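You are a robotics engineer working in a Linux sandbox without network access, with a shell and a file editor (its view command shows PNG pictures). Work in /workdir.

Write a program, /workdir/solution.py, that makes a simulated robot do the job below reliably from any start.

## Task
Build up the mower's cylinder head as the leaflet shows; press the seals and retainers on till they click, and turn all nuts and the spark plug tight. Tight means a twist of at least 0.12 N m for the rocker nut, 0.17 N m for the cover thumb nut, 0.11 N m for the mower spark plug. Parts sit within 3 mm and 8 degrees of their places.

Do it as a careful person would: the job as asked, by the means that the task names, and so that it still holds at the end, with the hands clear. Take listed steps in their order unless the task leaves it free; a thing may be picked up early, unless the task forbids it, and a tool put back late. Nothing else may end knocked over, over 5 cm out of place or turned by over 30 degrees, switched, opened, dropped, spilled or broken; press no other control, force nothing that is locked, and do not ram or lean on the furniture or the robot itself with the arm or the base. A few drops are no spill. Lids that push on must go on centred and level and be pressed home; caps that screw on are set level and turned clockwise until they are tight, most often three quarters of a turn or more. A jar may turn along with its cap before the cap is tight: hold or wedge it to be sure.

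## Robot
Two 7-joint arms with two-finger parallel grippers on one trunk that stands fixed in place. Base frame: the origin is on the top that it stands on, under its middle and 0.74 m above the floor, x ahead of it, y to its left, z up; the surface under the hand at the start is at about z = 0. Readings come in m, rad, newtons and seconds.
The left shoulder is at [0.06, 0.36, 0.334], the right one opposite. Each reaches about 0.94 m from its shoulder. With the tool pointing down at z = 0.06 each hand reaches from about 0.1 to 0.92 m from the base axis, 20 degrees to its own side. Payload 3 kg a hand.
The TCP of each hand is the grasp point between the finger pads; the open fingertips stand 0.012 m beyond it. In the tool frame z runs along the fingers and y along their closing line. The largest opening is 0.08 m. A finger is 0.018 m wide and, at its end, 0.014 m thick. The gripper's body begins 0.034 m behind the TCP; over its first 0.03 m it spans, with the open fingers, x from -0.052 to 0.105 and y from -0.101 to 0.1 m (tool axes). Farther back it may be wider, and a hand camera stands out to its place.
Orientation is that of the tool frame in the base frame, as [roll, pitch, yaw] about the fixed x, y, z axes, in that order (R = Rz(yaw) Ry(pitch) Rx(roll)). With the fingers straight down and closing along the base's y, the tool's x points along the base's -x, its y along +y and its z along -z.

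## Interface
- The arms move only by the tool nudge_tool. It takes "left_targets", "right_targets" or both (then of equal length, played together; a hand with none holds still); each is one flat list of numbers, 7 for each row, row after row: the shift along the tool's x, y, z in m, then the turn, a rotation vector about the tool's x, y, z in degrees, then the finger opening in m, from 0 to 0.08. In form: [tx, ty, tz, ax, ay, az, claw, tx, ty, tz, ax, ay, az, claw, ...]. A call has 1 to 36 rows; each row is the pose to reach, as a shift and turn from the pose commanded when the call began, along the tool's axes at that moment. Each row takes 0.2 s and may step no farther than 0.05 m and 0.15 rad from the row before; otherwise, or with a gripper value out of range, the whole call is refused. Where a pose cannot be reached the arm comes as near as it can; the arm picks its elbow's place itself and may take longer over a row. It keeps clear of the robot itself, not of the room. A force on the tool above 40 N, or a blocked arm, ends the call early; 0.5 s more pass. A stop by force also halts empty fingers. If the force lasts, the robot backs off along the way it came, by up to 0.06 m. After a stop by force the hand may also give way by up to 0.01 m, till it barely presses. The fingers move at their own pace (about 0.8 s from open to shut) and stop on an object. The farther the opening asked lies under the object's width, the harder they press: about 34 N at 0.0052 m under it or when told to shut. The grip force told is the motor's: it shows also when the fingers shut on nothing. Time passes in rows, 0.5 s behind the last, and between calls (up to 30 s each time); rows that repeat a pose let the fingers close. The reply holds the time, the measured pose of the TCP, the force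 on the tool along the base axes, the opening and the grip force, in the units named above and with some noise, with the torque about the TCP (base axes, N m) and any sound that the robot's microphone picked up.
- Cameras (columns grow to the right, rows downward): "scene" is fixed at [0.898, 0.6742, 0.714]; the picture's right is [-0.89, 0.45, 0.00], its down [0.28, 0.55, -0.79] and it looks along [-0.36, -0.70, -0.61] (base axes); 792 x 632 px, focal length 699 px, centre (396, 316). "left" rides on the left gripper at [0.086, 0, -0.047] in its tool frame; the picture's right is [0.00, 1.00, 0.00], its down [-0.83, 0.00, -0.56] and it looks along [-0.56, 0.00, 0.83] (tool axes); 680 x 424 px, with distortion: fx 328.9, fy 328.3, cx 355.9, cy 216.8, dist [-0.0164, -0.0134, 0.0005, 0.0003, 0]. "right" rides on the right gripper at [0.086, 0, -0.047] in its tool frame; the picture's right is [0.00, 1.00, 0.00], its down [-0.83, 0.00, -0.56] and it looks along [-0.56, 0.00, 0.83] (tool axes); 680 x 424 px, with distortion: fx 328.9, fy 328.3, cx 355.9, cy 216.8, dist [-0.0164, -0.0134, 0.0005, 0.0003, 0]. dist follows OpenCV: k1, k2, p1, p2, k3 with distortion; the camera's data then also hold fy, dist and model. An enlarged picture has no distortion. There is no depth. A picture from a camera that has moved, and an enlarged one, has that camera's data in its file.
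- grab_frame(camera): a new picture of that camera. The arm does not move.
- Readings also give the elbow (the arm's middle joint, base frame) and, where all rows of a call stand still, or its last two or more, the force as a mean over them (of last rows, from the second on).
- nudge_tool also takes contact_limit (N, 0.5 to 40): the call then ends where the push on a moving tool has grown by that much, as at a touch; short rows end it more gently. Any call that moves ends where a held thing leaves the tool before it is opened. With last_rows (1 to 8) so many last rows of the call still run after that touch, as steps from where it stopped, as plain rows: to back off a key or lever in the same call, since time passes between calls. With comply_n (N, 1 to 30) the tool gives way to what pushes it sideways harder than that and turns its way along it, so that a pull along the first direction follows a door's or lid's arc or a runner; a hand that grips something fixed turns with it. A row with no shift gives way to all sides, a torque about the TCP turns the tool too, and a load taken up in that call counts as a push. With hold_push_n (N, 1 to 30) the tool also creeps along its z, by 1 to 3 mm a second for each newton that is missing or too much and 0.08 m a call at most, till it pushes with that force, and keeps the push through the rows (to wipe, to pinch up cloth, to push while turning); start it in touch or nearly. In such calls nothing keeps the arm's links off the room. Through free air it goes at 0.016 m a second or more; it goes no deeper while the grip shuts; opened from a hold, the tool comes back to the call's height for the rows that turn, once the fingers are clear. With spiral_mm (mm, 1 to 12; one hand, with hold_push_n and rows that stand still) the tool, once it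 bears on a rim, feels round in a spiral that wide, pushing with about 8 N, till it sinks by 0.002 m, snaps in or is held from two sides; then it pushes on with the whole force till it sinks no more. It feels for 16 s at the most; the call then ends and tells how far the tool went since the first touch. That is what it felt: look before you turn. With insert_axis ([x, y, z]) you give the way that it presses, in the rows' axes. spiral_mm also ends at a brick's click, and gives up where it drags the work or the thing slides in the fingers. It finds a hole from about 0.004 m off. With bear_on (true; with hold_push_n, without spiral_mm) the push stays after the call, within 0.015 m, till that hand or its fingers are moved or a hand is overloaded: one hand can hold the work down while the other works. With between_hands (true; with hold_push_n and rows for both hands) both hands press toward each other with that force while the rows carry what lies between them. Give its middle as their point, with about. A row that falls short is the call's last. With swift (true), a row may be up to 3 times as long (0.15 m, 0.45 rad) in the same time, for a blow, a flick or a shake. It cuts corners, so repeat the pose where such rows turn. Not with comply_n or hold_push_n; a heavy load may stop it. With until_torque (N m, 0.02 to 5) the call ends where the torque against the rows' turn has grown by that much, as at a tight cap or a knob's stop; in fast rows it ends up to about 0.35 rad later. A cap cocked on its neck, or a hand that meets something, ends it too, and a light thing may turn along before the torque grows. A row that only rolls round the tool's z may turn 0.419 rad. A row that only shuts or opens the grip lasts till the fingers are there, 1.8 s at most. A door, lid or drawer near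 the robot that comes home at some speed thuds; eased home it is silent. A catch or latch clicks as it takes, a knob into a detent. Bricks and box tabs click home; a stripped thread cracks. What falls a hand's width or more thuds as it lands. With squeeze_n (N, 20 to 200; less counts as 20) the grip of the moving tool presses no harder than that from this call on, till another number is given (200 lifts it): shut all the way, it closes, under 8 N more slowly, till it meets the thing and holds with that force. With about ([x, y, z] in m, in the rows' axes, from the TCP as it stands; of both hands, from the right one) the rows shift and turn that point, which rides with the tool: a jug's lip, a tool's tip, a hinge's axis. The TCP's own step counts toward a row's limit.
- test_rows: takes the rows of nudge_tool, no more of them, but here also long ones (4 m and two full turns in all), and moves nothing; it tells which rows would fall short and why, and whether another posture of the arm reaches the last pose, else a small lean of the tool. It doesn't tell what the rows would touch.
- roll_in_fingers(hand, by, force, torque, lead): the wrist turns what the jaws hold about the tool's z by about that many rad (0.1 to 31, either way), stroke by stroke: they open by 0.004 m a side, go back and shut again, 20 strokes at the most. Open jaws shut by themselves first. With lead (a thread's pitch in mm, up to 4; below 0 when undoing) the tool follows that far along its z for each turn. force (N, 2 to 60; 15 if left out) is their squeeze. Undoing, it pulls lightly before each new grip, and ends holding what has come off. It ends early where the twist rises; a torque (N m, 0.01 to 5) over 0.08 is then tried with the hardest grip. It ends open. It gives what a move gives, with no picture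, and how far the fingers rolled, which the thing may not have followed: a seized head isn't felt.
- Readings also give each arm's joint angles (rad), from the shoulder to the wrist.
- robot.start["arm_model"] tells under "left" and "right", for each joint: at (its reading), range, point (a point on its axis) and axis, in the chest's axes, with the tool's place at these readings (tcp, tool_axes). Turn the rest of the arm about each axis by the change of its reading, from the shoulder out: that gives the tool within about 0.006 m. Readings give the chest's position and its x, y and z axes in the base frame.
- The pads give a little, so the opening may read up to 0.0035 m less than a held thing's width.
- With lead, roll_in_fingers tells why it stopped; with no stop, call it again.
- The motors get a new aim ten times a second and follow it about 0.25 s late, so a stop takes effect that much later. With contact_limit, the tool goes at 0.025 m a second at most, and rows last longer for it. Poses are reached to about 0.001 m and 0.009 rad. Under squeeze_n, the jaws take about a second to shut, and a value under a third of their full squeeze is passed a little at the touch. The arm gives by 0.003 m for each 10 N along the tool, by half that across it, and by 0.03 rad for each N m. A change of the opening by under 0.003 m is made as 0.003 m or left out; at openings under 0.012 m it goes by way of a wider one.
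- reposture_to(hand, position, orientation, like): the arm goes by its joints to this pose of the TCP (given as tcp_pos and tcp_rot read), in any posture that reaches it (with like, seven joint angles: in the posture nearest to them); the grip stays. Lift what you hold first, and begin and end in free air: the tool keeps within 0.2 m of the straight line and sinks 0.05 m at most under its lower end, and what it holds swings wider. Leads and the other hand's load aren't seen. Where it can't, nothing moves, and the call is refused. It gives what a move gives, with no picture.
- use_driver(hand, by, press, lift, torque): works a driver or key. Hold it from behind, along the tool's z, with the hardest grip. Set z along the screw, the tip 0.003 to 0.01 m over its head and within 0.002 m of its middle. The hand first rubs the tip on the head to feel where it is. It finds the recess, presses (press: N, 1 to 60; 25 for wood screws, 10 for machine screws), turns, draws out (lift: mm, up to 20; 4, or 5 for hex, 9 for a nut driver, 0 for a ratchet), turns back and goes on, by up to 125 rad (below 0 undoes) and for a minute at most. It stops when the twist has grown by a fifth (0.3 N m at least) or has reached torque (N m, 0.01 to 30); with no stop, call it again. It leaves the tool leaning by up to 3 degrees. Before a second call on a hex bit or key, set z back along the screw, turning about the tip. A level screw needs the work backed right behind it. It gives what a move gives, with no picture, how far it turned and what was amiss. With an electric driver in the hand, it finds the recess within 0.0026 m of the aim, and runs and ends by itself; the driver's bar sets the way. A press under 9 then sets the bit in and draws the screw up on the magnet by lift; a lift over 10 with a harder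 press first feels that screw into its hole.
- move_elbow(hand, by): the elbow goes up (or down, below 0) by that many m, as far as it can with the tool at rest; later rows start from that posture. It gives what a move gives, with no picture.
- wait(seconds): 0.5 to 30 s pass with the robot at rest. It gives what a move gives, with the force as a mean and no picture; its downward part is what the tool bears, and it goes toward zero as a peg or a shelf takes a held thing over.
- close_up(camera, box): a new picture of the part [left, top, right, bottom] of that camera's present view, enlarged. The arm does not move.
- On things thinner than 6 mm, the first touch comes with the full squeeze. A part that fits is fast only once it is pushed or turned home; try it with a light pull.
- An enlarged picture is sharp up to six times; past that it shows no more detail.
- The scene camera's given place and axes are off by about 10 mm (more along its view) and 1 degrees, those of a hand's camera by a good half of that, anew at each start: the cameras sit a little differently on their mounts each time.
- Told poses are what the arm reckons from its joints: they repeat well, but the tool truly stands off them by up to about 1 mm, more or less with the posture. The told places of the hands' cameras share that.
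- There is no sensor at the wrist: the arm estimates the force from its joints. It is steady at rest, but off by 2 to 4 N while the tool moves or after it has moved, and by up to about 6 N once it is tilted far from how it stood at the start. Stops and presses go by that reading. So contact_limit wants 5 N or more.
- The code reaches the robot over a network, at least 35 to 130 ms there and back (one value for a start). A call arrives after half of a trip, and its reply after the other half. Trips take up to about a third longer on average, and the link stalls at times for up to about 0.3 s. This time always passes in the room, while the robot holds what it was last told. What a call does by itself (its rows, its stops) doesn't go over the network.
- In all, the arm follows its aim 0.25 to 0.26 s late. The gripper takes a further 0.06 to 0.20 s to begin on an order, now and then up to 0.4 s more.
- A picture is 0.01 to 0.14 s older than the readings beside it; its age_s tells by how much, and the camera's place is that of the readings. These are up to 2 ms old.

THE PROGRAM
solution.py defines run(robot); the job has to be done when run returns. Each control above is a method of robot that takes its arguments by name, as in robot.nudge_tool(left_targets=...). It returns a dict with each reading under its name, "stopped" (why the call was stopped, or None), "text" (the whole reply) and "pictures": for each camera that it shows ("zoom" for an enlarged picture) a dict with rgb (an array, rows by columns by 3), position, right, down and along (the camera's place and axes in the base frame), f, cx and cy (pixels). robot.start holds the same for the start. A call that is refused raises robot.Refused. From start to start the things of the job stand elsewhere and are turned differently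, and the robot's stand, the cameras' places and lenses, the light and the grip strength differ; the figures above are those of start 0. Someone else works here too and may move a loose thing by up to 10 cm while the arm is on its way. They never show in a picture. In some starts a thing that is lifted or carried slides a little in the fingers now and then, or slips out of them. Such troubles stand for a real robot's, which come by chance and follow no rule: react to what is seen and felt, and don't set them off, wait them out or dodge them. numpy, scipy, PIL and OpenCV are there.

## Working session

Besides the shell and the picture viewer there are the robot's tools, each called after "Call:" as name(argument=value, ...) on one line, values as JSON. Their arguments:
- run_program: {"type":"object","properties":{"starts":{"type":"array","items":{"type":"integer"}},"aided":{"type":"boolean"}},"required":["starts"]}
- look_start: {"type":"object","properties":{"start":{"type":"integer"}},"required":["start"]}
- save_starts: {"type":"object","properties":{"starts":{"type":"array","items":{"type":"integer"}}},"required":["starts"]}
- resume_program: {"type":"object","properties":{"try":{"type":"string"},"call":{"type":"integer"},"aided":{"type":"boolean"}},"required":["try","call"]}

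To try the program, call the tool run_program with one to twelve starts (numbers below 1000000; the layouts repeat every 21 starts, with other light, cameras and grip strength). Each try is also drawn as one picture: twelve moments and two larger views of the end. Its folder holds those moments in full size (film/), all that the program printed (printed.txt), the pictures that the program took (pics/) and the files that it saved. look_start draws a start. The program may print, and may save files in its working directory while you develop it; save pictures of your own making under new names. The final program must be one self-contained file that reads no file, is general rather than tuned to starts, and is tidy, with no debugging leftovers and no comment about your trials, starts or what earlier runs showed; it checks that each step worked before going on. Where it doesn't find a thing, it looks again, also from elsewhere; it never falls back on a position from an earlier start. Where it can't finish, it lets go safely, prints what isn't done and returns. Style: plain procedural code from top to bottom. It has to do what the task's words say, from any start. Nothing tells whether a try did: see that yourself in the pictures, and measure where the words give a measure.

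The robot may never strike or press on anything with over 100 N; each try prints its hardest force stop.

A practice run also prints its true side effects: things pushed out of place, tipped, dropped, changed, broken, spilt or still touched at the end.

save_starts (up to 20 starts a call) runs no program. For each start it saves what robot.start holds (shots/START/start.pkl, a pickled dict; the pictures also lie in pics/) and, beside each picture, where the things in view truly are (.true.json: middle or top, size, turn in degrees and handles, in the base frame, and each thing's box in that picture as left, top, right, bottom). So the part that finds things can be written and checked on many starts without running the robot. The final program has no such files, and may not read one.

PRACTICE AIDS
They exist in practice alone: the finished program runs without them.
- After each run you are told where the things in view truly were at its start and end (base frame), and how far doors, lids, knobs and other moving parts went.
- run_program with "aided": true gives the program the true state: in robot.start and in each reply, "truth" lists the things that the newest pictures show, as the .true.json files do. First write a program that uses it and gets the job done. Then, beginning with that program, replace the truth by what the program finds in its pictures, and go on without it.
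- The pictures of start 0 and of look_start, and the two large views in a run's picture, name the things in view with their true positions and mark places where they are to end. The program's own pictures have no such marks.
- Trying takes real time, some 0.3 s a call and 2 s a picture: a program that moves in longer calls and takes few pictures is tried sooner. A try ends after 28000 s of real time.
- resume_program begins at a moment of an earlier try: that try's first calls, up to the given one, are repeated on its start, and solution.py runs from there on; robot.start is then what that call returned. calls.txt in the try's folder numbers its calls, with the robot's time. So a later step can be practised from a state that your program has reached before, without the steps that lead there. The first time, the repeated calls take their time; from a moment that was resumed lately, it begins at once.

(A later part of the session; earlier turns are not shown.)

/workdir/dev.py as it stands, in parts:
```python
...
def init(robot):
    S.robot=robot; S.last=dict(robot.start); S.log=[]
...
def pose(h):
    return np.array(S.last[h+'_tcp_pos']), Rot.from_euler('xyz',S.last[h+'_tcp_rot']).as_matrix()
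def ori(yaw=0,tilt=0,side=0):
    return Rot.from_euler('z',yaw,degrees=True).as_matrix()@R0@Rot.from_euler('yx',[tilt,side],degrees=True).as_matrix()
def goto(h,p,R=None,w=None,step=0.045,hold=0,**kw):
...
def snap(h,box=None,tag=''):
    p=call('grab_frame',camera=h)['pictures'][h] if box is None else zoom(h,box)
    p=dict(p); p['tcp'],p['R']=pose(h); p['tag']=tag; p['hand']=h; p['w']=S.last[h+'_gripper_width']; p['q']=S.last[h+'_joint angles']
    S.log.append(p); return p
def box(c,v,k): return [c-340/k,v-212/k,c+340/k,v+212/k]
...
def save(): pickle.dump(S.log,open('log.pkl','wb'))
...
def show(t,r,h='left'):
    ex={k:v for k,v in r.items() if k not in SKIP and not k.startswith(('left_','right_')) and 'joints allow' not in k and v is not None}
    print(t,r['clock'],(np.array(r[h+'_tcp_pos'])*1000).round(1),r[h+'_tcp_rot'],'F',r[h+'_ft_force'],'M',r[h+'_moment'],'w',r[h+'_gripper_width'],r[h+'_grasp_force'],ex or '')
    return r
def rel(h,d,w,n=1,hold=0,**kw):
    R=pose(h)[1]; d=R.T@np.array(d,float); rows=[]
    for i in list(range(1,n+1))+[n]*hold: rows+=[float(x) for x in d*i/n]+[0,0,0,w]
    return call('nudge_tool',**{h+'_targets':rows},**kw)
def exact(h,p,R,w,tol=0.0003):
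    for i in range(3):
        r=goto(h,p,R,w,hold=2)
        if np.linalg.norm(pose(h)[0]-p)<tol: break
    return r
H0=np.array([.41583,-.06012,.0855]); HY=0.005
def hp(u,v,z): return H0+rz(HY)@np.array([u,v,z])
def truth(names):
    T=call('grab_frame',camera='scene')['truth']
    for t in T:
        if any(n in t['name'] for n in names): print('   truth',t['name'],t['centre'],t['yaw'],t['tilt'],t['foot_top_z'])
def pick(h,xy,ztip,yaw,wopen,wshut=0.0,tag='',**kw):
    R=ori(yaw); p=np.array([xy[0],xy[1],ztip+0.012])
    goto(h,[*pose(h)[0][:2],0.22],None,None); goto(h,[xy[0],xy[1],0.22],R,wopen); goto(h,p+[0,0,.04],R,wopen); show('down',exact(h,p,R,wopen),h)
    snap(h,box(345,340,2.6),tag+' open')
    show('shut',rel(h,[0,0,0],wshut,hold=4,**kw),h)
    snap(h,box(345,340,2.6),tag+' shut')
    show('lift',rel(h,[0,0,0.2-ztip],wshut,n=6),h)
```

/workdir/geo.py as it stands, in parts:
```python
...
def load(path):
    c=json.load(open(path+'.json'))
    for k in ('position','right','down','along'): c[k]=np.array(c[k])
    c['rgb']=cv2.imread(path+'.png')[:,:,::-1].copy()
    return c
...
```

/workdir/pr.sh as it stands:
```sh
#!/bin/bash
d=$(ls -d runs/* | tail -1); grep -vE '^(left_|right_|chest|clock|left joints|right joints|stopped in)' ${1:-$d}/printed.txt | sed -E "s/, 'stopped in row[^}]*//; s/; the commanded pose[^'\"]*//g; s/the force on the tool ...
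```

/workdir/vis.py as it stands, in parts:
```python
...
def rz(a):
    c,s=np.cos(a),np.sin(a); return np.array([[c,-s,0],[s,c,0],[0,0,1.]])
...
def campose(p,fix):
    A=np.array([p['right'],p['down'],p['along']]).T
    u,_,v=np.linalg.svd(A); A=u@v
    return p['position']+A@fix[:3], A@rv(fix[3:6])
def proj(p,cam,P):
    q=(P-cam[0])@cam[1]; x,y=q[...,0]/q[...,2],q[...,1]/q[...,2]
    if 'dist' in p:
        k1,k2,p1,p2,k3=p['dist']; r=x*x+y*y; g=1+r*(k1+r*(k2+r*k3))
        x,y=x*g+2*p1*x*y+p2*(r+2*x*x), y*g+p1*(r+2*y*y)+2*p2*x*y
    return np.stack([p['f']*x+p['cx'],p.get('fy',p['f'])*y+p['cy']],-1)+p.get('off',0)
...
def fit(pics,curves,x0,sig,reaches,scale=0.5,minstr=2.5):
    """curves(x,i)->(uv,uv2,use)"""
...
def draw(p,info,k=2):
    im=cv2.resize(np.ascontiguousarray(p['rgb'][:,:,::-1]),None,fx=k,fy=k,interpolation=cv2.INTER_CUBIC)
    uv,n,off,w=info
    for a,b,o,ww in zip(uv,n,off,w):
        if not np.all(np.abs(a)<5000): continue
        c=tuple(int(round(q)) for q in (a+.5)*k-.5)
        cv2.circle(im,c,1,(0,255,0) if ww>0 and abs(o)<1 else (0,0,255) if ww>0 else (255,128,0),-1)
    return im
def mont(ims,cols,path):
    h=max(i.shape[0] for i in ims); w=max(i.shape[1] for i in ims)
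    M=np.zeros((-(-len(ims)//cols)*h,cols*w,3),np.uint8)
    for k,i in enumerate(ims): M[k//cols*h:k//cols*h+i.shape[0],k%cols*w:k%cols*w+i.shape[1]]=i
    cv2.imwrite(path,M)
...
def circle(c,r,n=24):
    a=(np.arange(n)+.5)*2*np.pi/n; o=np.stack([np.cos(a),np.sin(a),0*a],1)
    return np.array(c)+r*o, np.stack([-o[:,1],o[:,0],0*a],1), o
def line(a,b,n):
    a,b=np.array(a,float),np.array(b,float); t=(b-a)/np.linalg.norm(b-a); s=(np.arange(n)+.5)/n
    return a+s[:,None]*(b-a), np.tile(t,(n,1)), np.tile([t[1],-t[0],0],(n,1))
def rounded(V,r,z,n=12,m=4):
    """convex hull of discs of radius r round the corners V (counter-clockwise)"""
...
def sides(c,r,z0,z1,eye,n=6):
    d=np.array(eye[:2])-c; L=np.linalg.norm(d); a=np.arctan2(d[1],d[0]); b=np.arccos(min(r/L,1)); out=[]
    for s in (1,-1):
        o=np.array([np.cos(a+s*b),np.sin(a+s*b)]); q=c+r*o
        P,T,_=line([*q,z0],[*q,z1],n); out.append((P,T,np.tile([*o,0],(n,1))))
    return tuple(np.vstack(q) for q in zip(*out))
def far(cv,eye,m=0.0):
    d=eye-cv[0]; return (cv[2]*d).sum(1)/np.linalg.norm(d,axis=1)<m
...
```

View /workdir/pics/a.png

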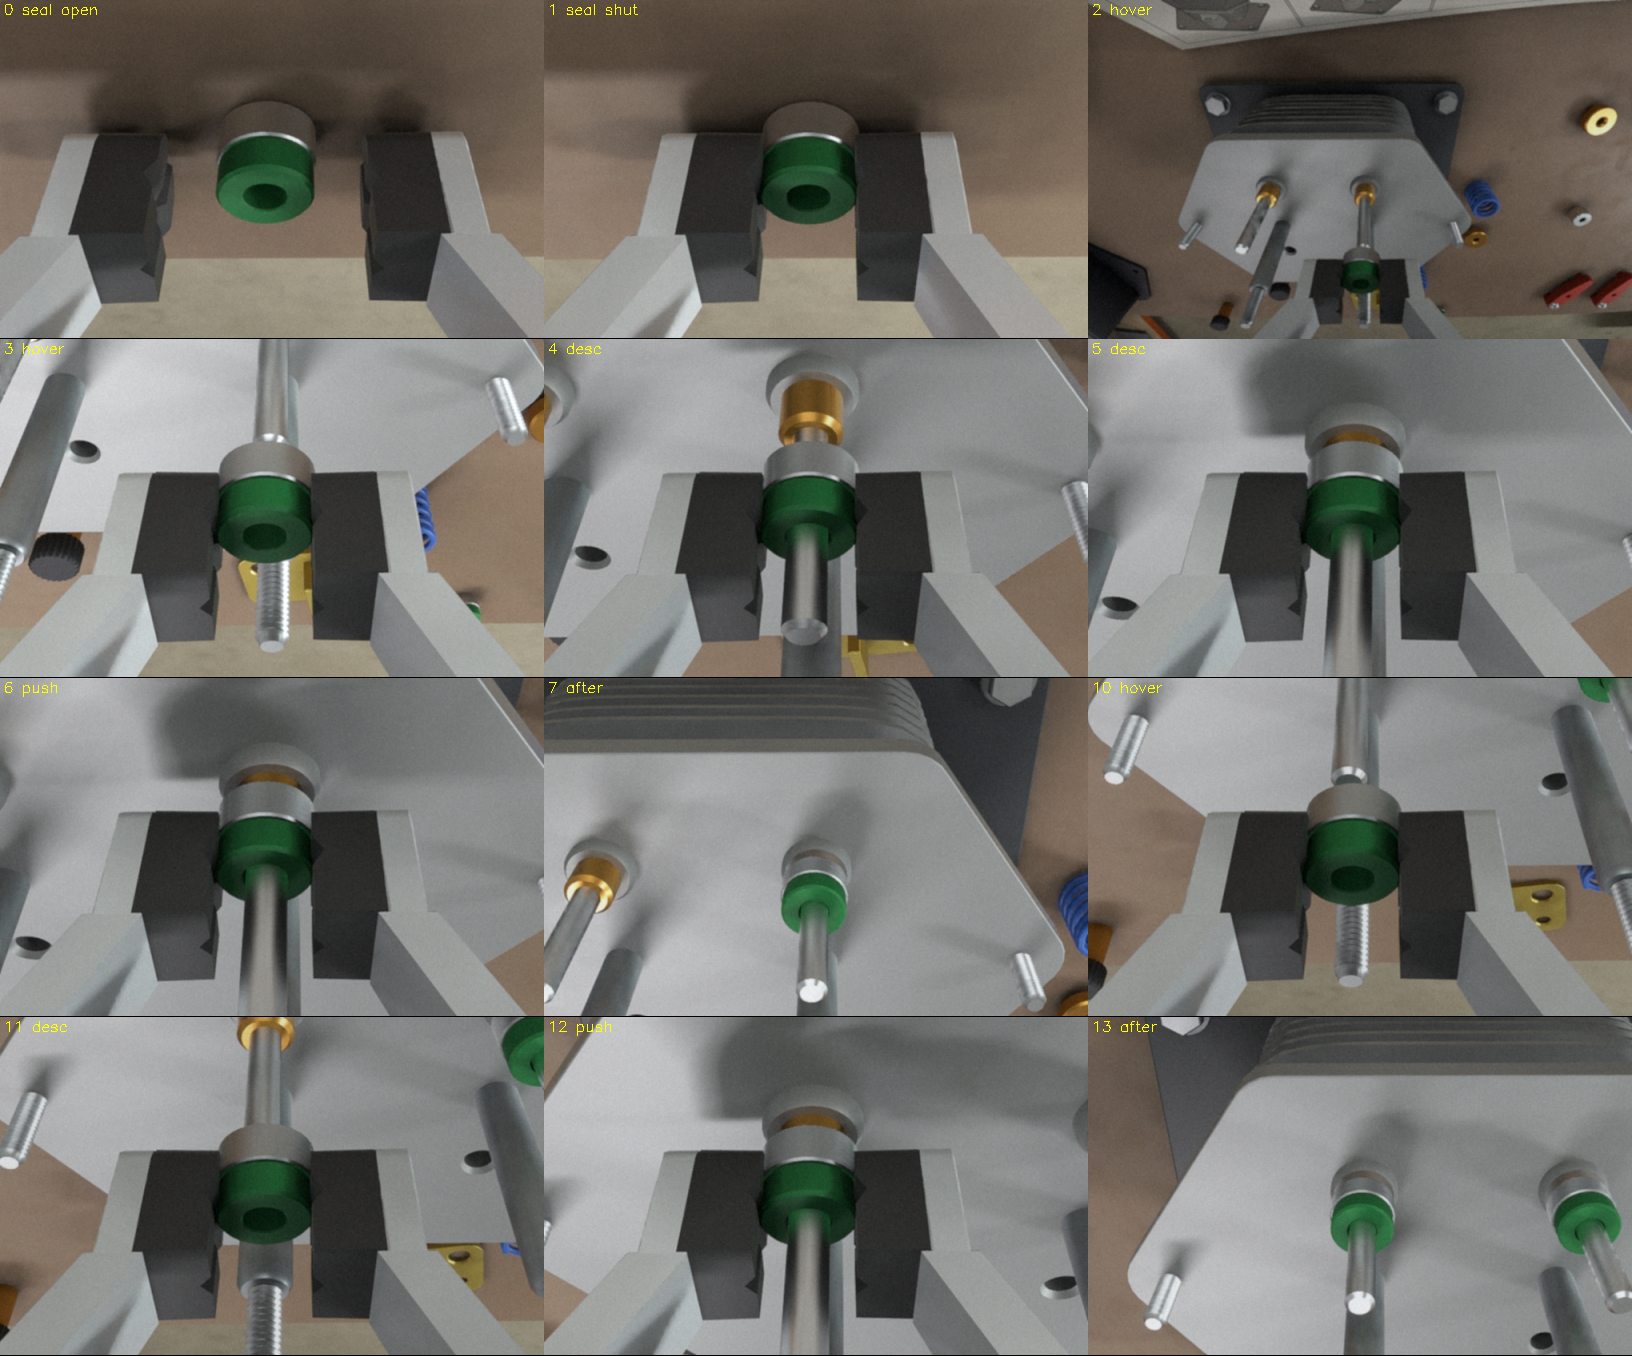

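```bash
cd /workdir; grep -ci -E 'click|sound' runs/006_start0/printed.txt; sed -n 1,24p runs/006_start0/calls.txt; cat > solution.py <<'EOF'
import sys; sys.path.insert(0,'/workdir')
from dev import *
def run(robot):
    init(robot)
    h='left'; R=ori(0)
    pick(h,(0.6606,0.133),0.004,0,0.03,tag='seal')
    goto(h,hp(-.03,.026,.12),R,0)
    show('hover',exact(h,hp(-.03,.026,.044+.004+.012+.004),R,0))
    show('desc',rel(h,[0,0,-0.036],0,n=6,contact_limit=6))
    for i in range(20):
        r=show('step',rel(h,[0,0,-0.001],0,n=1,hold=1))
        if r['stopped'] or r['left_ft_force'][2]>33: break
    for i in range(14):
        r=show('back',rel(h,[0,0,0.0015],0,n=1,hold=1))
        if r['stopped'] or r['left_ft_force'][2]<-10: break
    snap(h,box(345,340,2.6),'pull')
    show('open',rel(h,[0,0,0],0.024,hold=3))
    show('up',rel(h,[0,0,0.07],0.024,n=3)); snap(h,box(345,200,2.6),'after')
    truth(['seal'])
    save()
EOF
```

```text
0
1 1.5 s nudge_tool
2 3.0 s nudge_tool
3 4.4 s nudge_tool
4 5.6 s nudge_tool
5 6.7 s nudge_tool
6 7.9 s nudge_tool
7 8.0 s close_up
8 9.8 s nudge_tool
9 9.9 s close_up
10 11.6 s nudge_tool
11 13.8 s nudge_tool
12 15.2 s nudge_tool
13 16.4 s nudge_tool
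14 17.6 s nudge_tool
15 17.6 s grab_frame
16 17.7 s close_up
17 19.5 s nudge_tool
18 19.6 s close_up
19 21.3 s nudge_tool
20 21.4 s close_up
21 24.0 s nudge_tool
22 24.2 s close_up
23 26.3 s nudge_tool
24 27.5 s nudge_tool
```

Call:
run_program(starts=[0], aided=true)

```text
start 0: the program ran to its end; ended at 53 s after 50 calls; force stops 0; side effects: none; picture: runs/007_start0/film.png
truly, at the start (base frame, m): valve spring middle [0.571, 0.022, 0.015], turned 83.0 degrees; pushrod middle [0.403, 0.285, 0.055], turned 108.0 degrees; rocker arm middle [0.619, 0.23, 0.01], turned 62.0 degrees; valve spring middle [0.453, 0.072, 0.015], turned 70.0 degrees; pushrod middle [0.39, 0.324, 0.055], turned 108.0 degrees; rocker arm middle [0.621, 0.295, 0.01], turned 77.0 degrees; guide plate middle [0.642, -0.02, 0.01], turned 99.0 degrees; cork gasket middle [0.311, -0.337, 0.018], turned 101.0 degrees; rocker cover middle [0.598, -0.407, 0.049], turned 104.0 degrees; stem seal middle [0.66, 0.133, 0.006], turned 95.0 degrees; spring retainer middle [0.377, 0.154, 0.005], turned 66.0 degrees; rocker nut middle [0.365, 0.206, 0.008], turned 77.0 degrees; cover thumb nut middle [0.66, -0.236, 0.016], turned 109.0 degrees; stem seal middle [0.671, 0.066, 0.006], turned 78.0 degrees; spring retainer middle [0.515, 0.083, 0.005], turned 119.0 degrees; rocker nut middle [0.482, 0.183, 0.008], turned 67.0 degrees
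truly, at the end (base frame, m): valve spring middle [0.571, 0.022, 0.015], turned 83.0 degrees; pushrod middle [0.403, 0.285, 0.055], turned 108.0 degrees; rocker arm middle [0.619, 0.23, 0.01], turned 62.0 degrees; valve spring middle [0.453, 0.072, 0.015], turned 70.0 degrees; pushrod middle [0.39, 0.324, 0.055], turned 108.0 degrees; rocker arm middle [0.621, 0.295, 0.01], turned 77.0 degrees; guide plate middle [0.642, -0.02, 0.01], turned 99.0 degrees; cork gasket middle [0.311, -0.337, 0.018], turned 101.0 degrees; rocker cover middle [0.598, -0.407, 0.049], turned 104.0 degrees; stem seal middle [0.385, -0.034, 0.097], turned 108.0 degrees; spring retainer middle [0.377, 0.154, 0.005], turned 66.0 degrees; rocker nut middle [0.365, 0.206, 0.008], turned 77.0 degrees; cover thumb nut middle [0.66, -0.236, 0.016], turned 109.0 degrees; stem seal middle [0.671, 0.066, 0.006], turned 78.0 degrees; spring retainer middle [0.515, 0.083, 0.005], turned 119.0 degrees; rocker nut middle [0.482, 0.183, 0.008], turned 67.0 degrees
8.2] [3.138, 0.005, 3.136] F [-5.4, 3.4, 14.4] M [0.21, -0.17, 0.2] w 0.014 33.9 
step 31.1 [385.4 -34.5 108.2] [3.138, 0.005, 3.134] F [-6.2, 3.9, 16.7] M [0.22, -0.17, 0.21] w 0.014 34.0 
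step 32.0 [385.5 -34.5 108.1] [3.138, 0.005, 3.134] F [-6.9, 4.9, 19.2] M [0.22, -0.19, 0.2] w 0.014 33.7 
step 33.0 [385.8 -34.5 107.3] [3.14, 0.007, 3.135] F [-6.4, 5.9, 20.1] M [0.24, -0.18, 0.18] w 0.014 33.8 
step 34.0 [385.8 -34.4 106.7] [3.138, 0.007, 3.135] F [-6.7, 5.2, 19.8] M [0.26, -0.23, 0.19] w 0.0136 34.3 
step 35.0 [386.2 -34.4 105.2] [3.14, 0.007, 3.135] F [-6.5, 5.0, 19.5] M [0.29, -0.23, 0.24] w 0.0136 33.9 
step 36.0 [386.2 -34.4 105. ] [3.14, 0.007, 3.135] F [-4.6, 3.9, 19.9] M [0.26, -0.26, 0.25] w 0.0136 34.2 
step 36.9 [386.3 -34.5 104.5] [-3.141, 0.007, 3.135] F [-5.0, 4.4, 21.7] M [0.31, -0.27, 0.43] w 0.0136 34.1 
step 37.9 [386.2 -34.3 103.7] [3.14, 0.007, 3.135] F [-6.4, 5.8, 23.6] M [0.23, -0.22, 0.32] w 0.0136 34.1 {'heard': 'snap'}
step 38.9 [386.3 -34.3 103.6] [3.14, 0.005, 3.134] F [-9.0, 7.4, 26.6] M [0.27, -0.16, 0.33] w 0.0136 34.9 
back 39.9 [386.3 -34.3 103.6] [3.138, 0.005, 3.134] F [-10.4, 7.8, 26.7] M [0.33, -0.21, 0.29] w 0.0136 34.5 
back 40.8 [386.2 -34.3 103.6] [3.14, 0.005, 3.134] F [-7.1, 5.1, 18.9] M [0.24, -0.3, 0.26] w 0.0136 34.0 
back 41.8 [386.2 -34.3 103.6] [3.138, 0.005, 3.134] F [-5.8, 3.4, 14.0] M [0.26, -0.32, 0.25] w 0.0136 34.4 
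back 42.8 [386.2 -34.3 103.6] [3.138, 0.005, 3.134] F [-5.1, 2.6, 11.5] M [0.2, -0.33, 0.27] w 0.0136 34.7 
back 43.8 [386.1 -34.3 103.6] [3.138, 0.004, 3.134] F [-3.8, 0.7, 6.6] M [0.21, -0.35, 0.28] w 0.0136 33.9 
back 44.8 [386.2 -34.3 103.7] [3.138, 0.005, 3.136] F [-2.8, -0.2, 4.0] M [0.2, -0.38, 0.29] w 0.0136 33.8 
back 45.7 [386.2 -34.3 103.7] [3.138, 0.005, 3.135] F [-2.1, -0.7, 1.1] M [0.21, -0.39, 0.28] w 0.0136 34.1 
back 46.7 [386.2 -34.2 103.8] [3.138, 0.005, 3.135] F [-1.0, -2.0, -5.1] M [0.21, -0.38, 0.27] w 0.0136 34.1 
back 47.7 [386.2 -34.2 103.9] [3.138, 0.005, 3.135] F [-1.5, -2.1, -7.8] M [0.23, -0.39, 0.27] w 0.0136 33.6 
back 48.7 [386.3 -34.2 104. ] [3.138, 0.005, 3.135] F [-0.2, -3.5, -13.2] M [0.2, -0.45, 0.28] w 0.0136 34.1 
open 51.2 [386.3 -34.3 104. ] [3.138, 0.005, 3.136] F [-3.0, -0.6, 1.2] M [0.23, -0.33, 0.23] w 0.0234 0.0 
up 52.4 [385.3 -33.7 178.9] [3.14, 0.005, 3.136] F [-3.6, -0.6, -2.4] M [0.12, -0.3, 0.16] w 0.0234 0.0 
   truth stem seal [0.385, -0.034, 0.097] 108.0 0 [0.091, 0.103]
   truth stem seal [0.671, 0.066, 0.006] 78.0 0 [0.0, 0.012]
```

```bash
cd /workdir; ./pr.sh
```

```text
down 7.4 [660.5 133.3  16.6] [-3.131, 0.003, 3.14] F [-1.9, -0.7, -2.3] M [0.21, -0.14, 0.14] w 0.0297 0.1 
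shut 9.5 [660.5 133.1  16.6] [-3.131, 0.003, 3.14] F [-1.9, -0.8, -2.3] M [0.21, -0.14, 0.12] w 0.014 33.9 
lift 11.4 [660.2 132.1 212.4] [-3.135, 0.0, 3.14] F [-2.3, -0.1, -1.8] M [0.05, -0.28, 0.17] w 0.014 34.3 
hover 17.3 [386.  -34.7 149. ] [3.134, -0.002, 3.134] F [-1.1, 0.3, 0.3] M [0.09, -0.08, 0.19] w 0.014 33.7 
desc 19.3 [385.1 -34.5 113.8] [3.138, 0.005, 3.136] F [-2.1, -0.6, 1.1] M [0.13, -0.14, 0.22] w 0.014 33.5 
step 20.3 [385.3 -34.1 112.7] [3.138, 0.005, 3.135] F [-2.3, -1.1, 1.0] M [0.23, -0.32, 0.19] w 0.014 33.7 
step 21.3 [385.3 -34.5 111.7] [3.138, 0.005, 3.135] F [-2.3, -1.3, 1.5] M [0.22, -0.23, 0.23] w 0.014 34.4 
step 22.2 [385.3 -34.3 110.9] [3.138, 0.005, 3.135] F [-2.4, -1.2, 1.7] M [0.28, -0.11, 0.29] w 0.014 34.1 
step 23.2 [385.2 -34.5 109.9] [3.138, 0.005, 3.135] F [-2.6, -1.0, 1.7] M [0.31, -0.29, 0.3] w 0.014 34.4 
step 24.2 [385.2 -34.5 108.7] [3.138, 0.005, 3.135] F [-2.6, -1.2, 1.9] M [0.3, -0.21, 0.28] w 0.014 34.2 
step 25.2 [385.2 -34.5 108.3] [3.138, 0.005, 3.135] F [-2.4, -0.4, 3.5] M [0.16, -0.22, 0.19] w 0.014 34.3 
step 26.2 [385.2 -34.5 108.3] [3.138, 0.005, 3.135] F [-2.7, 0.0, 4.5] M [0.19, -0.24, 0.18] w 0.014 33.9 
step 27.1 [385.3 -34.5 108.2] [3.138, 0.005, 3.135] F [-3.4, 0.7, 7.0] M [0.19, -0.19, 0.18] w 0.014 34.0 
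step 28.1 [385.3 -34.5 108.2] [3.138, 0.005, 3.136] F [-4.1, 1.5, 9.5] M [0.2, -0.21, 0.21] w 0.014 33.4 
step 29.1 [385.4 -34.4 108.2] [3.138, 0.005, 3.136] F [-4.8, 2.4, 11.9] M [0.22, -0.19, 0.19] w 0.014 33.8 
step 30.1 [385.4 -34.4 108.2] [3.138, 0.005, 3.136] F [-5.4, 3.4, 14.4] M [0.21, -0.17, 0.2] w 0.014 33.9 
step 31.1 [385.4 -34.5 108.2] [3.138, 0.005, 3.134] F [-6.2, 3.9, 16.7] M [0.22, -0.17, 0.21] w 0.014 34.0 
step 32.0 [385.5 -34.5 108.1] [3.138, 0.005, 3.134] F [-6.9, 4.9, 19.2] M [0.22, -0.19, 0.2] w 0.014 33.7 
step 33.0 [385.8 -34.5 107.3] [3.14, 0.007, 3.135] F [-6.4, 5.9, 20.1] M [0.24, -0.18, 0.18] w 0.014 33.8 
step 34.0 [385.8 -34.4 106.7] [3.138, 0.007, 3.135] F [-6.7, 5.2, 19.8] M [0.26, -0.23, 0.19] w 0.0136 34.3 
step 35.0 [386.2 -34.4 105.2] [3.14, 0.007, 3.135] F [-6.5, 5.0, 19.5] M [0.29, -0.23, 0.24] w 0.0136 33.9 
step 36.0 [386.2 -34.4 105. ] [3.14, 0.007, 3.135] F [-4.6, 3.9, 19.9] M [0.26, -0.26, 0.25] w 0.0136 34.2 
step 36.9 [386.3 -34.5 104.5] [-3.141, 0.007, 3.135] F [-5.0, 4.4, 21.7] M [0.31, -0.27, 0.43] w 0.0136 34.1 
step 37.9 [386.2 -34.3 103.7] [3.14, 0.007, 3.135] F [-6.4, 5.8, 23.6] M [0.23, -0.22, 0.32] w 0.0136 34.1 {'heard': 'snap'}
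step 38.9 [386.3 -34.3 103.6] [3.14, 0.005, 3.134] F [-9.0, 7.4, 26.6] M [0.27, -0.16, 0.33] w 0.0136 34.9 
back 39.9 [386.3 -34.3 103.6] [3.138, 0.005, 3.134] F [-10.4, 7.8, 26.7] M [0.33, -0.21, 0.29] w 0.0136 34.5 
back 40.8 [386.2 -34.3 103.6] [3.14, 0.005, 3.134] F [-7.1, 5.1, 18.9] M [0.24, -0.3, 0.26] w 0.0136 34.0 
back 41.8 [386.2 -34.3 103.6] [3.138, 0.005, 3.134] F [-5.8, 3.4, 14.0] M [0.26, -0.32, 0.25] w 0.0136 34.4 
back 42.8 [386.2 -34.3 103.6] [3.138, 0.005, 3.134] F [-5.1, 2.6, 11.5] M [0.2, -0.33, 0.27] w 0.0136 34.7 
back 43.8 [386.1 -34.3 103.6] [3.138, 0.004, 3.134] F [-3.8, 0.7, 6.6] M [0.21, -0.35, 0.28] w 0.0136 33.9 
back 44.8 [386.2 -34.3 103.7] [3.138, 0.005, 3.136] F [-2.8, -0.2, 4.0] M [0.2, -0.38, 0.29] w 0.0136 33.8 
back 45.7 [386.2 -34.3 103.7] [3.138, 0.005, 3.135] F [-2.1, -0.7, 1.1] M [0.21, -0.39, 0.28] w 0.0136 34.1 
back 46.7 [386.2 -34.2 103.8] [3.138, 0.005, 3.135] F [-1.0, -2.0, -5.1] M [0.21, -0.38, 0.27] w 0.0136 34.1 
back 47.7 [386.2 -34.2 103.9] [3.138, 0.005, 3.135] F [-1.5, -2.1, -7.8] M [0.23, -0.39, 0.27] w 0.0136 33.6 
back 48.7 [386.3 -34.2 104. ] [3.138, 0.005, 3.135] F [-0.2, -3.5, -13.2] M [0.2, -0.45, 0.28] w 0.0136 34.1 
open 51.2 [386.3 -34.3 104. ] [3.138, 0.005, 3.136] F [-3.0, -0.6, 1.2] M [0.23, -0.33, 0.23] w 0.0234 0.0 
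up 52.4 [385.3 -33.7 178.9] [3.14, 0.005, 3.136] F [-3.6, -0.6, -2.4] M [0.12, -0.3, 0.16] w 0.0234 0.0 
   truth stem seal [0.385, -0.034, 0.097] 108.0 0 [0.091, 0.103]
   truth stem seal [0.671, 0.066, 0.006] 78.0 0 [0.0, 0.012]
```

```bash
cd /workdir; cat > dims.py <<'EOF'
from vis import *
L=pickle.load(open('runs/004_start0/log.pkl','rb')); xl,xr=pickle.load(open('cal.pkl','rb'))
for p in L: p['off']=-.5
def run(name,idx,fix,par,model,reach=[14,10,6,4,3,3]):
    pics=[L[i] for i in idx]
    for i in range(len(pics)):
        for k in 'xyz': par[f'd{k}{i}']=(0,0.15)
    keys=list(par); x0=np.array([par[k][0] for k in keys])/1000; sig=np.array([par[k][1] for k in keys])/1000
    def curves(x,i):
        d=dict(zip(keys,x)); p=pics[i]; cam=campose(p,fix[:6]); R=rz(d.get('yaw',0)); o=np.array([d['X']+d[f'dx{i}'],d['Y']+d[f'dy{i}'],d['Z']+d[f'dz{i}']]); eye=R.T@(cam[0]-o)
        C=[];U=[]
        for cv,mode in model(d,eye):
            C.append(cv); U.append({'all':np.ones(len(cv[0])),'far':far(cv,eye,-.02),'near':~far(cv,eye,0.02)}[mode]*1.)
        P=np.vstack([c[0] for c in C]); T=np.vstack([c[1] for c in C])
        return proj(p,cam,P@R.T+o),proj(p,cam,(P+1e-4*T)@R.T+o),np.concatenate(U)
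    x,sd,info=fit(pics,curves,x0,sig,reach)
    print(name,' '.join(f'{k}={v*1000:.2f}' for k,v,s in zip(keys,x,sd) if s>0 and k[0]!='d'))
    return [draw(p,i,0.8) for p,i in zip(pics,info)]
O=np.zeros(2)
ims=[]
ims+=run('seal',[25,26],xl,dict(X=(660.6,1),Y=(133,1),Z=(.6,1),h=(3.3,.3),r=(7.2,.3),rz=(11.4,.5),g=(6.5,1)),
  lambda d,e:[(circle([0,0,.012],d['h'],24),'all'),(circle([0,0,d['rz']],d['r'],40),'far'),(sides(O,d['r'],.007,.011,e,4),'all'),(circle([0,0,d['g']],d['r'],40),'near')])
ims+=run('ret',[31,32],xl,dict(X=(516,1),Y=(82.7,1),Z=(1,1),h=(3.2,.3),hz=(8.5,1),r=(12.5,.3),rt=(11.5,.3),c=(4.7,.3),bz=(3,3)),
  lambda d,e:[(circle([0,0,d['hz']],d['h'],24),'far'),(circle([0,0,.0105],d['c'],24),'all'),(circle([0,0,.0095],d['r'],48),'all'),(circle([0,0,.0105],d['rt'],48),'all'),(circle([0,0,d['bz']],d['r'],48),'near')],[6,4,3,3])
ims+=run('nut',[33,34],xl,dict(X=(482.2,1),Y=(182.5,1),Z=(.8,1),h=(3.3,.3),r=(8.6,.3)),
  lambda d,e:[(circle([0,0,.015],d['h'],24),'all'),(circle([0,0,.015],d['r'],60),'all')])
ims+=run('thumb',[48,49,50,51],xr,dict(X=(659.7,1),Y=(-237,1),Z=(.2,1),r=(11.2,.3),rz=(31,1),b=(20,1),s=(8,.3)),
  lambda d,e:[(circle([0,0,d['rz']],d['r'],60),'far'),(sides(O,d['r'],.021,.03,e,6),'all'),(circle([0,0,d['b']],d['r'],60),'near')]+([(sides(O,d['s'],.001,.008,e,6),'all'),(circle([0,0,0],d['s'],30),'near')] if np.hypot(e[0],e[1])>.08 else []))
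def plate(d,e):
    a,b,z=d['a'],d['b'],d['t']
    out=[(rounded([(a,-b),(a,b),(-a,b),(-a,-b)],d['r'],z,10,4),'far'),(rounded([(a,-b),(a,b),(-a,b),(-a,-b)],d['r'],0,10,4),'near')]
    for s in (1,-1): out+=[(circle([-.012,s*.026,z],d['big'],24),'near'),(circle([.012,s*.026,z],d['small'],24),'near')]
    return out+[(rounded([(.0145,-.002),(.0145,.002),(-.0145,.002),(-.0145,-.002)],d['tr'],d['tz'],6,1),'all')]
ims+=run('plate',[29,30],xl,dict(X=(642.6,1),Y=(-20,1),Z=(.6,1),yaw=(165,30),a=(14,1),b=(30,1),r=(8,1),t=(2.5,1),big=(6,.5),small=(4.5,.5),tr=(.5,.3),tz=(19,1)),plate,[8,6,4,3,3])
def rocker(d,e):
    V=[(-d['n'],-d['nw']),(-d['m'],-d['mw']),(0,-d['w']),(d['t'],-d['tw']),(d['t'],d['tw']),(0,d['w']),(-d['m'],d['mw']),(-d['n'],d['nw'])]
    z=d['top']; out=[(line([*V[i],z],[*V[(i+1)%8],z],6),'far') for i in range(8) if i!=3]
    out+=[(line([*V[i],d['bot']],[*V[(i+1)%8],d['bot']],6),'near') for i in range(8) if i!=3]
    c=circle([d['tc'],0,z],d['tr'],24); k=c[2][:,0]>.2
    return out+[(circle([0,0,z],d['h'],20),'all'),(tuple(q[k] for q in c),'far')]
ims+=run('rocker',[35,36],xl,dict(X=(622.2,1),Y=(228.7,1),Z=(.6,0),yaw=(-488,30),top=(15,1),bot=(6,2),n=(37,1),nw=(4,1),m=(30,1),mw=(6.3,1),w=(11,1),t=(26,0),tw=(8,1),tc=(24,1),tr=(8.5,1),h=(3.35,.3)),rocker,[8,6,4,3,3])
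mont(ims[:12],3,'pics/a.png'); 
def hexa(z): return rounded([(.048,-.046),(.048,.046),(0,.08),(-.048,.046),(-.048,-.046),(0,-.08)],.012,z,14,5)
ims=ims[12:]
ims+=run('gasket',[44,45,46,47],xr,dict(X=(312,1),Y=(-338,1),Z=(20,1),yaw=(195,30),a=(48,1),b=(46,1),h=(3.7,.3),v=(80,1)),
  lambda d,e:[(hexa(0),'far'),(hexa(-.004),'near'),(rounded([(d['a'],-d['b']),(d['a'],d['b']),(-d['a'],d['b']),(-d['a'],-d['b'])],1e-5,0,12,1),'near')]+[(circle([0,s*d['v'],0],d['h'],12),'near') for s in (1,-1)],[8,6,4,3,2])
ims+=run('cover',[40,41,42,43],xr,dict(X=(598.5,1),Y=(-408,1),Z=(0.5,1),yaw=(245,30),t=(4,1),k=(12.5,.5),kz=(96,1),h=(3.7,.3),a=(38,2),b=(36,2),r=(8,2),top=(73,2),n=(11,.5)),
  lambda d,e:[(hexa(d['t']),'far'),(hexa(0),'near'),(circle([0,0,d['kz']],d['k'],40),'far'),(rounded([(d['a'],-d['b']),(d['a'],d['b']),(-d['a'],d['b']),(-d['a'],-d['b'])],d['r'],d['top'],10,4),'far')]+[(circle([0,s*.08,d['t']],d['h'],12),'near') for s in (1,-1)],[8,6,4,3,2])
mont(ims,3,'pics/b.png')
EOF
python3 dims.py
```

```text
seal X=660.71 Y=132.85 Z=0.72 h=3.22 r=7.18 rz=11.74 g=6.86
ret X=516.07 Y=82.64 Z=1.40 h=3.22 hz=8.96 r=12.46 rt=11.46 c=4.74 bz=3.84
nut X=482.22 Y=182.54 Z=0.82 h=3.20 r=8.68
thumb X=659.78 Y=-237.01 Z=0.78 r=11.45 rz=30.27 b=20.89 s=7.94
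plate X=642.41 Y=-19.66 Z=1.26 yaw=167.44 a=13.79 b=29.81 r=8.12 t=2.68 big=6.12 small=4.55 tr=1.07 tz=18.27
rocker X=622.08 Y=228.61 yaw=-476.12 top=15.51 bot=5.93 n=36.94 nw=3.95 m=29.93 mw=6.18 w=10.95 tw=8.21 tc=23.82 tr=8.44 h=3.35
gasket X=311.44 Y=-337.11 Z=20.85 yaw=202.16 a=47.82 b=45.83 h=3.62 v=79.96
cover X=598.84 Y=-407.35 Z=1.40 yaw=247.88 t=4.17 k=12.66 kz=96.36 h=3.68 a=36.58 b=35.13 r=10.91 top=71.29 n=11.00
```

View /workdir/pics/b.png

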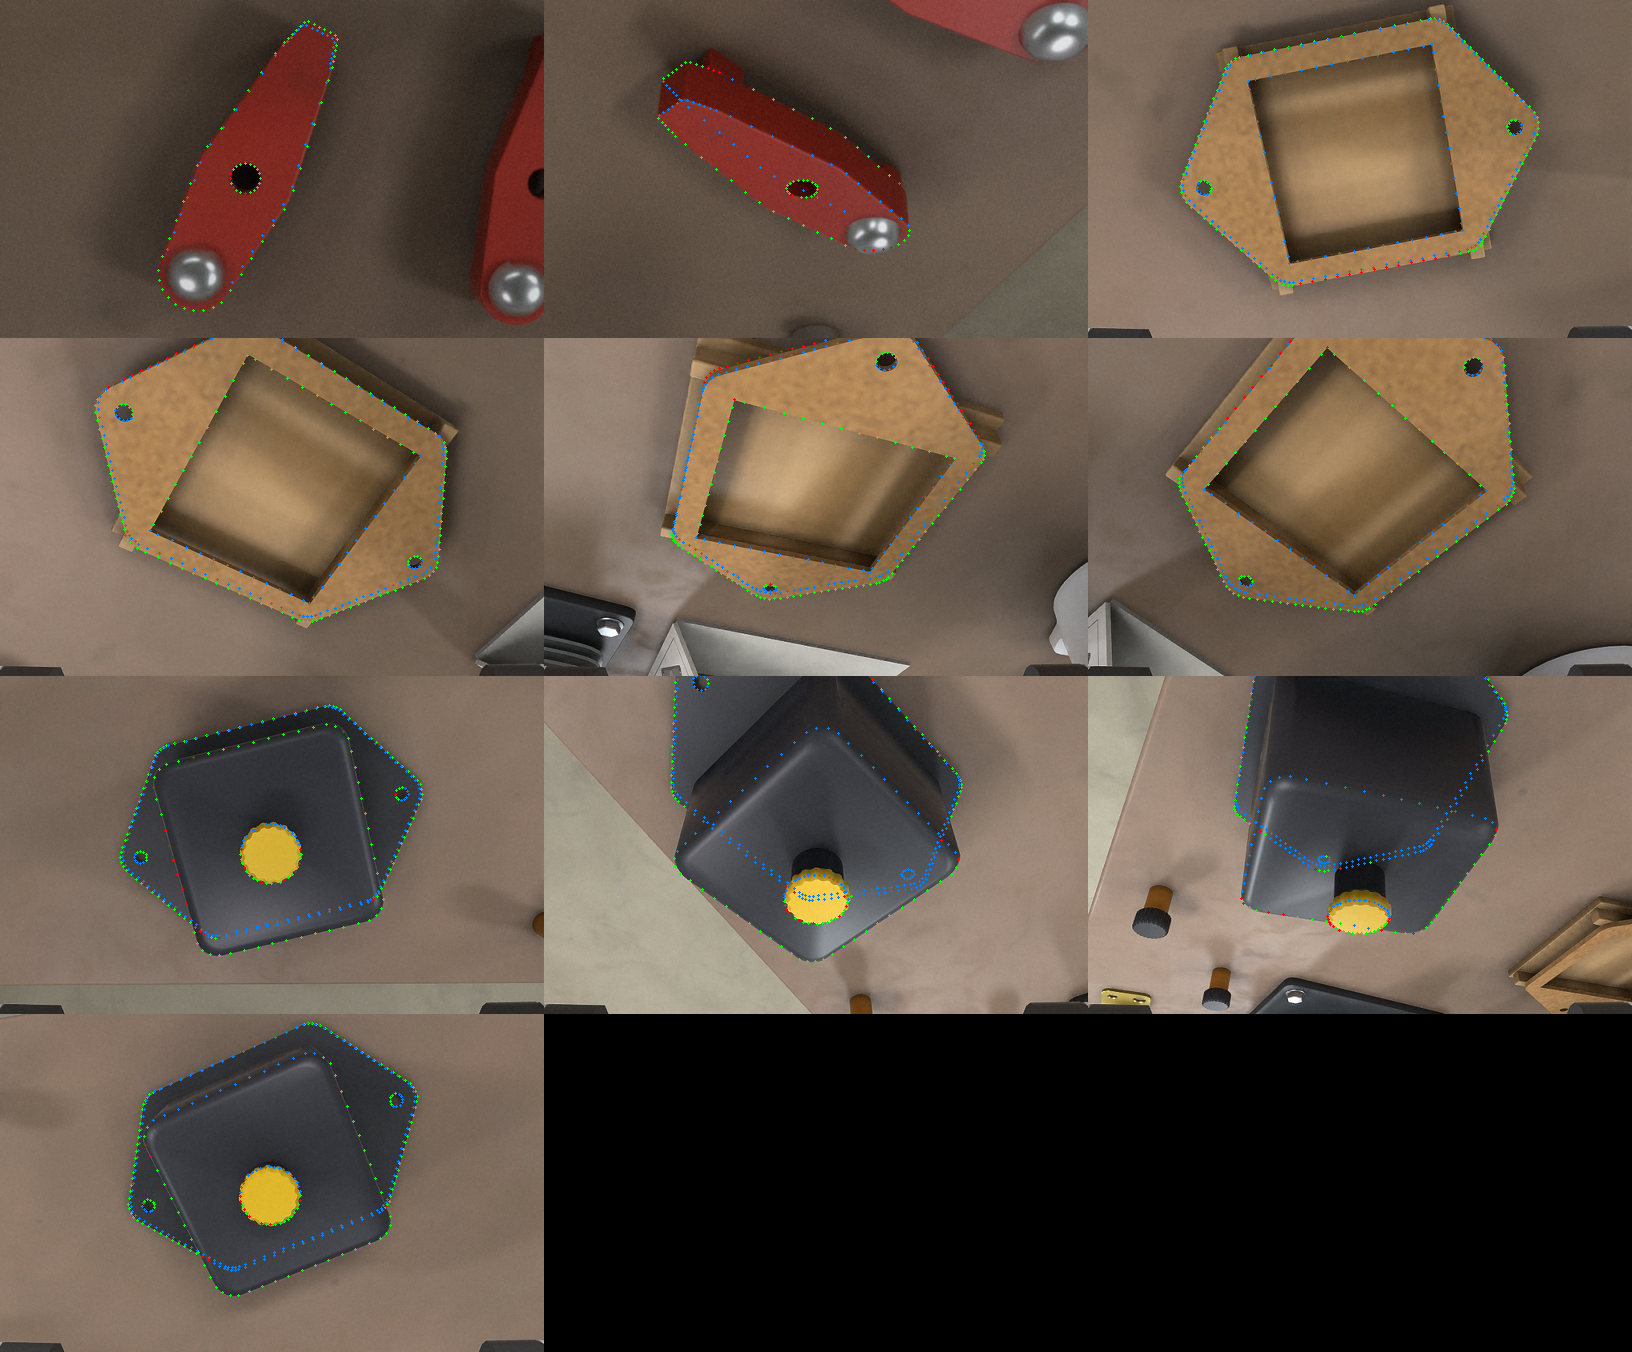

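```bash
cd /workdir; cat >> dev.py <<'EOF'
def setdown(h,uv,zentry,zseat,tip,yaw,wopen,tag,w=0.0,lim=6):
    R=ori(yaw); off=tip+0.012
    goto(h,hp(*uv,.13+max(0,off-.03)),R,w)
    show('hover',exact(h,hp(*uv,zentry+off+.004),R,w),h); snap(h,box(345,340,2.6),tag+' hover')
    d=zentry+.004-zseat+0.003
    r=show('desc',rel(h,[0,0,-d],w,n=int(d/.005)+1,contact_limit=lim),h); print('   bottom at',round((pose(h)[0][2]-H0[2]-off)*1000,1)); snap(h,box(345,340,2.6),tag+' desc')
    if pose(h)[0][2]-H0[2]-off>zseat+.004:
        show('spiral',rel(h,[0,0,0],w,n=3,hold_push_n=8,spiral_mm=3),h); print('   bottom at',round((pose(h)[0][2]-H0[2]-off)*1000,1))
    if wopen: show('open',rel(h,[0,0,0],wopen,hold=2),h)
def press(h,uv,ztop,yaw,tag,w=0.009):
    R=ori(yaw)
    goto(h,hp(*uv,ztop+.012+.005),R); exact(h,hp(*uv,ztop+.012+.005),R,w); 
    show('touch',rel(h,[0,0,-.015],w,n=4,contact_limit=6),h); print('   top at',round((pose(h)[0][2]-H0[2]-.012)*1000,1)); snap(h,box(345,340,2.6),tag+' touch')
    for i in range(12):
        r=show('press',rel(h,[0,0,-.0016],w,n=1,hold=1),h)
        if r.get('heard') or r['stopped'] or r[h+'_ft_force'][2]>33: break
    show('up',rel(h,[0,0,.07],w,n=3),h)
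EOF
cat > solution.py <<'EOF'
import sys; sys.path.insert(0,'/workdir')
from dev import *
def run(robot):
    init(robot)
    h='left'
    for xy,v in [((0.6607,0.1329),.026),((.6716,.066),-.026)]:
        pick(h,xy,0.004,0,0.03,tag='seal'); setdown(h,(-.03,v),.044,.006,.0033,0,.022,'seal'); press(h,(-.03,v),.018,0,'seal')
    truth(['seal'])
    for xy,v,yaw in [((.5715,.0216),.026,0),((.4536,.072),-.026,-90)]:
        pick(h,xy,0.018,yaw,0.04,tag='spring'); setdown(h,(-.03,v),.044,.0,.0173,0,.032,'spring'); rel(h,[0,0,.07],.032,n=3)
    truth(['spring'])
    for xy,v,yaw in [((.5161,.0826),.026,-90),((.3777,.154),-.026,-90)]:
        pick(h,xy,0.004,yaw,0.04,tag='ret'); setdown(h,(-.03,v),.044,.027,.0033,0,.032,'ret'); press(h,(-.03,v),.042,0,'ret',0.012)
    truth(['spring'])
    pick(h,(.6424,-.0197),0.013,9.6,0.02,tag='plate'); setdown(h,(.012,0),.061,.008,.0123,0,.014,'plate'); rel(h,[0,0,.07],.014,n=3)
    truth(['plate'])
    snap(h,None,'end')
    save()
EOF
```

```text
(no output)
```

Call:
run_program(starts=[0], aided=true)

```text
start 0: the program ran to its end; ended at 230 s after 184 calls; force stops 2, the hardest at 40 N; side effects: none; picture: runs/008_start0/film.png
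truly, at the start (base frame, m): valve spring middle [0.571, 0.022, 0.015], turned 83.0 degrees; pushrod middle [0.403, 0.285, 0.055], turned 108.0 degrees; rocker arm middle [0.619, 0.23, 0.01], turned 62.0 degrees; valve spring middle [0.453, 0.072, 0.015], turned 70.0 degrees; pushrod middle [0.39, 0.324, 0.055], turned 108.0 degrees; rocker arm middle [0.621, 0.295, 0.01], turned 77.0 degrees; guide plate middle [0.642, -0.02, 0.01], turned 99.0 degrees; cork gasket middle [0.311, -0.337, 0.018], turned 101.0 degrees; rocker cover middle [0.598, -0.407, 0.049], turned 104.0 degrees; stem seal middle [0.66, 0.133, 0.006], turned 95.0 degrees; spring retainer middle [0.377, 0.154, 0.005], turned 66.0 degrees; rocker nut middle [0.365, 0.206, 0.008], turned 77.0 degrees; cover thumb nut middle [0.66, -0.236, 0.016], turned 109.0 degrees; stem seal middle [0.671, 0.066, 0.006], turned 78.0 degrees; spring retainer middle [0.515, 0.083, 0.005], turned 119.0 degrees; rocker nut middle [0.482, 0.183, 0.008], turned 67.0 degrees
truly, at the end (base frame, m): valve spring middle [0.386, -0.034, 0.1], turned 83.0 degrees; pushrod middle [0.403, 0.285, 0.055], turned 108.0 degrees; rocker arm middle [0.619, 0.23, 0.01], turned 62.0 degrees; valve spring middle [0.386, -0.086, 0.1], turned 160.0 degrees; pushrod middle [0.39, 0.324, 0.055], turned 108.0 degrees; rocker arm middle [0.621, 0.295, 0.01], turned 77.0 degrees; guide plate middle [0.427, -0.06, 0.095], turned 90.0 degrees; cork gasket middle [0.311, -0.337, 0.018], turned 101.0 degrees; rocker cover middle [0.598, -0.407, 0.049], turned 104.0 degrees; spring retainer middle [0.385, -0.086, 0.118], turned 144.0 degrees; rocker nut middle [0.365, 0.206, 0.008], turned 77.0 degrees; cover thumb nut middle [0.66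, -0.236, 0.016], turned 109.0 degrees; spring retainer middle [0.385, -0.034, 0.118], turned -144.0 degrees; rocker nut middle [0.482, 0.183, 0.008], turned 67.0 degrees; cover thumb nut middle [0.584, -0.139, 0.016], turned 64.0 degrees; mower spark plug middle [0.373, 0.375, 0.06], turned 108.0 degrees
.0 [386.4 -87.1 135.3] [3.14, 0.002, -3.138] F [-6.3, 6.6, 20.0] M [0.11, -0.17, 0.18] w 0.0123 0.3 {'heard': 'snap', 'stops so far': '1, the hardest at 40 N'}
up 195.2 [385.5 -86.3 196. ] [3.138, 0.002, -3.14] F [-1.5, -0.6, -1.0] M [0.16, -0.26, 0.17] w 0.0123 0.1 {'stops so far': '1, the hardest at 40 N'}
   truth valve spring [0.386, -0.034, 0.1] 83.0 0 [0.085, 0.115]
   truth valve spring [0.386, -0.086, 0.1] 160.0 0 [0.085, 0.115]
   truth spring retainer [0.385, -0.086, 0.118] 144.0 0 [0.112, 0.123]
   truth spring retainer [0.385, -0.034, 0.118] -144.0 0 [0.112, 0.123]
down 203.1 [642.3 -19.8  24.8] [3.14, 0.004, -2.971] F [-1.6, 0.1, 0.7] M [0.11, -0.22, 0.05] w 0.0203 0.1 {'stops so far': '1, the hardest at 40 N'}
shut 205.1 [642.3 -19.8  24.7] [-3.142, 0.004, -2.971] F [-1.5, 0.1, 0.6] M [0.09, -0.19, 0.05] w 0.0053 33.7 {'stops so far': '1, the hardest at 40 N'}
lift 207.0 [643.  -18.8 212.1] [3.14, 0.002, -2.971] F [0.1, 0.6, -1.5] M [0.02, -0.03, -0.03] w 0.0053 34.3 {'stops so far': '1, the hardest at 40 N'}
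hover 212.1 [427.8 -60.8 175.5] [3.14, 0.0, -3.136] F [-1.6, 0.2, 0.0] M [0.06, -0.13, 0.02] w 0.0053 34.2 {'stops so far': '1, the hardest at 40 N'}
desc 214.2 [428.3 -60.1 151.7] [3.138, 0.0, -3.136] F [-2.2, -0.6, -0.1] M [0.21, -0.13, 0.1] w 0.0053 34.6 {'stopped': "stopped in row 7 (left hand): the force on the tool changed by as much as was asked; the commanded pose now lies on the row's line, as far along as the tool got", 'stops so far': '1, the hardest at 40 N', 'stopped in row 7 (left hand)': "the force on the tool changed by as much as was asked; the commanded pose now lies on the row's line, as far along as the tool got"}
   bottom at 41.9
spiral 226.7 [429.3 -60.  111.1] [3.131, -0.051, -3.126] F [-0.7, -0.5, 2.1] M [0.16, -0.03, 0.07] w 0.0053 33.7 {'stopped': 'stopped in row 3 (left hand): the force on the tool passed its limit at 40 N (the readings are from after the stop); the commanded pose is now the measured one', 'the left tool went since the first touch': [0.0009, 0.0003, -0.0032], 'stops so far': '2, the hardest at 40 N', 'stopped in row 3 (left hand)': 'the force on the tool passed its limit at 40 N (the readings are from after the stop); the commanded pose is now the measured one'}
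   bottom at 1.3
open 228.1 [429.4 -59.9 111. ] [3.131, -0.051, -3.126] F [0.1, -1.3, -0.4] M [0.29, -0.05, 0.04] w 0.0143 0.1 {'stops so far': '2, the hardest at 40 N'}
   truth guide plate [0.427, -0.06, 0.095] 90.0 0 [0.085, 0.104]
```

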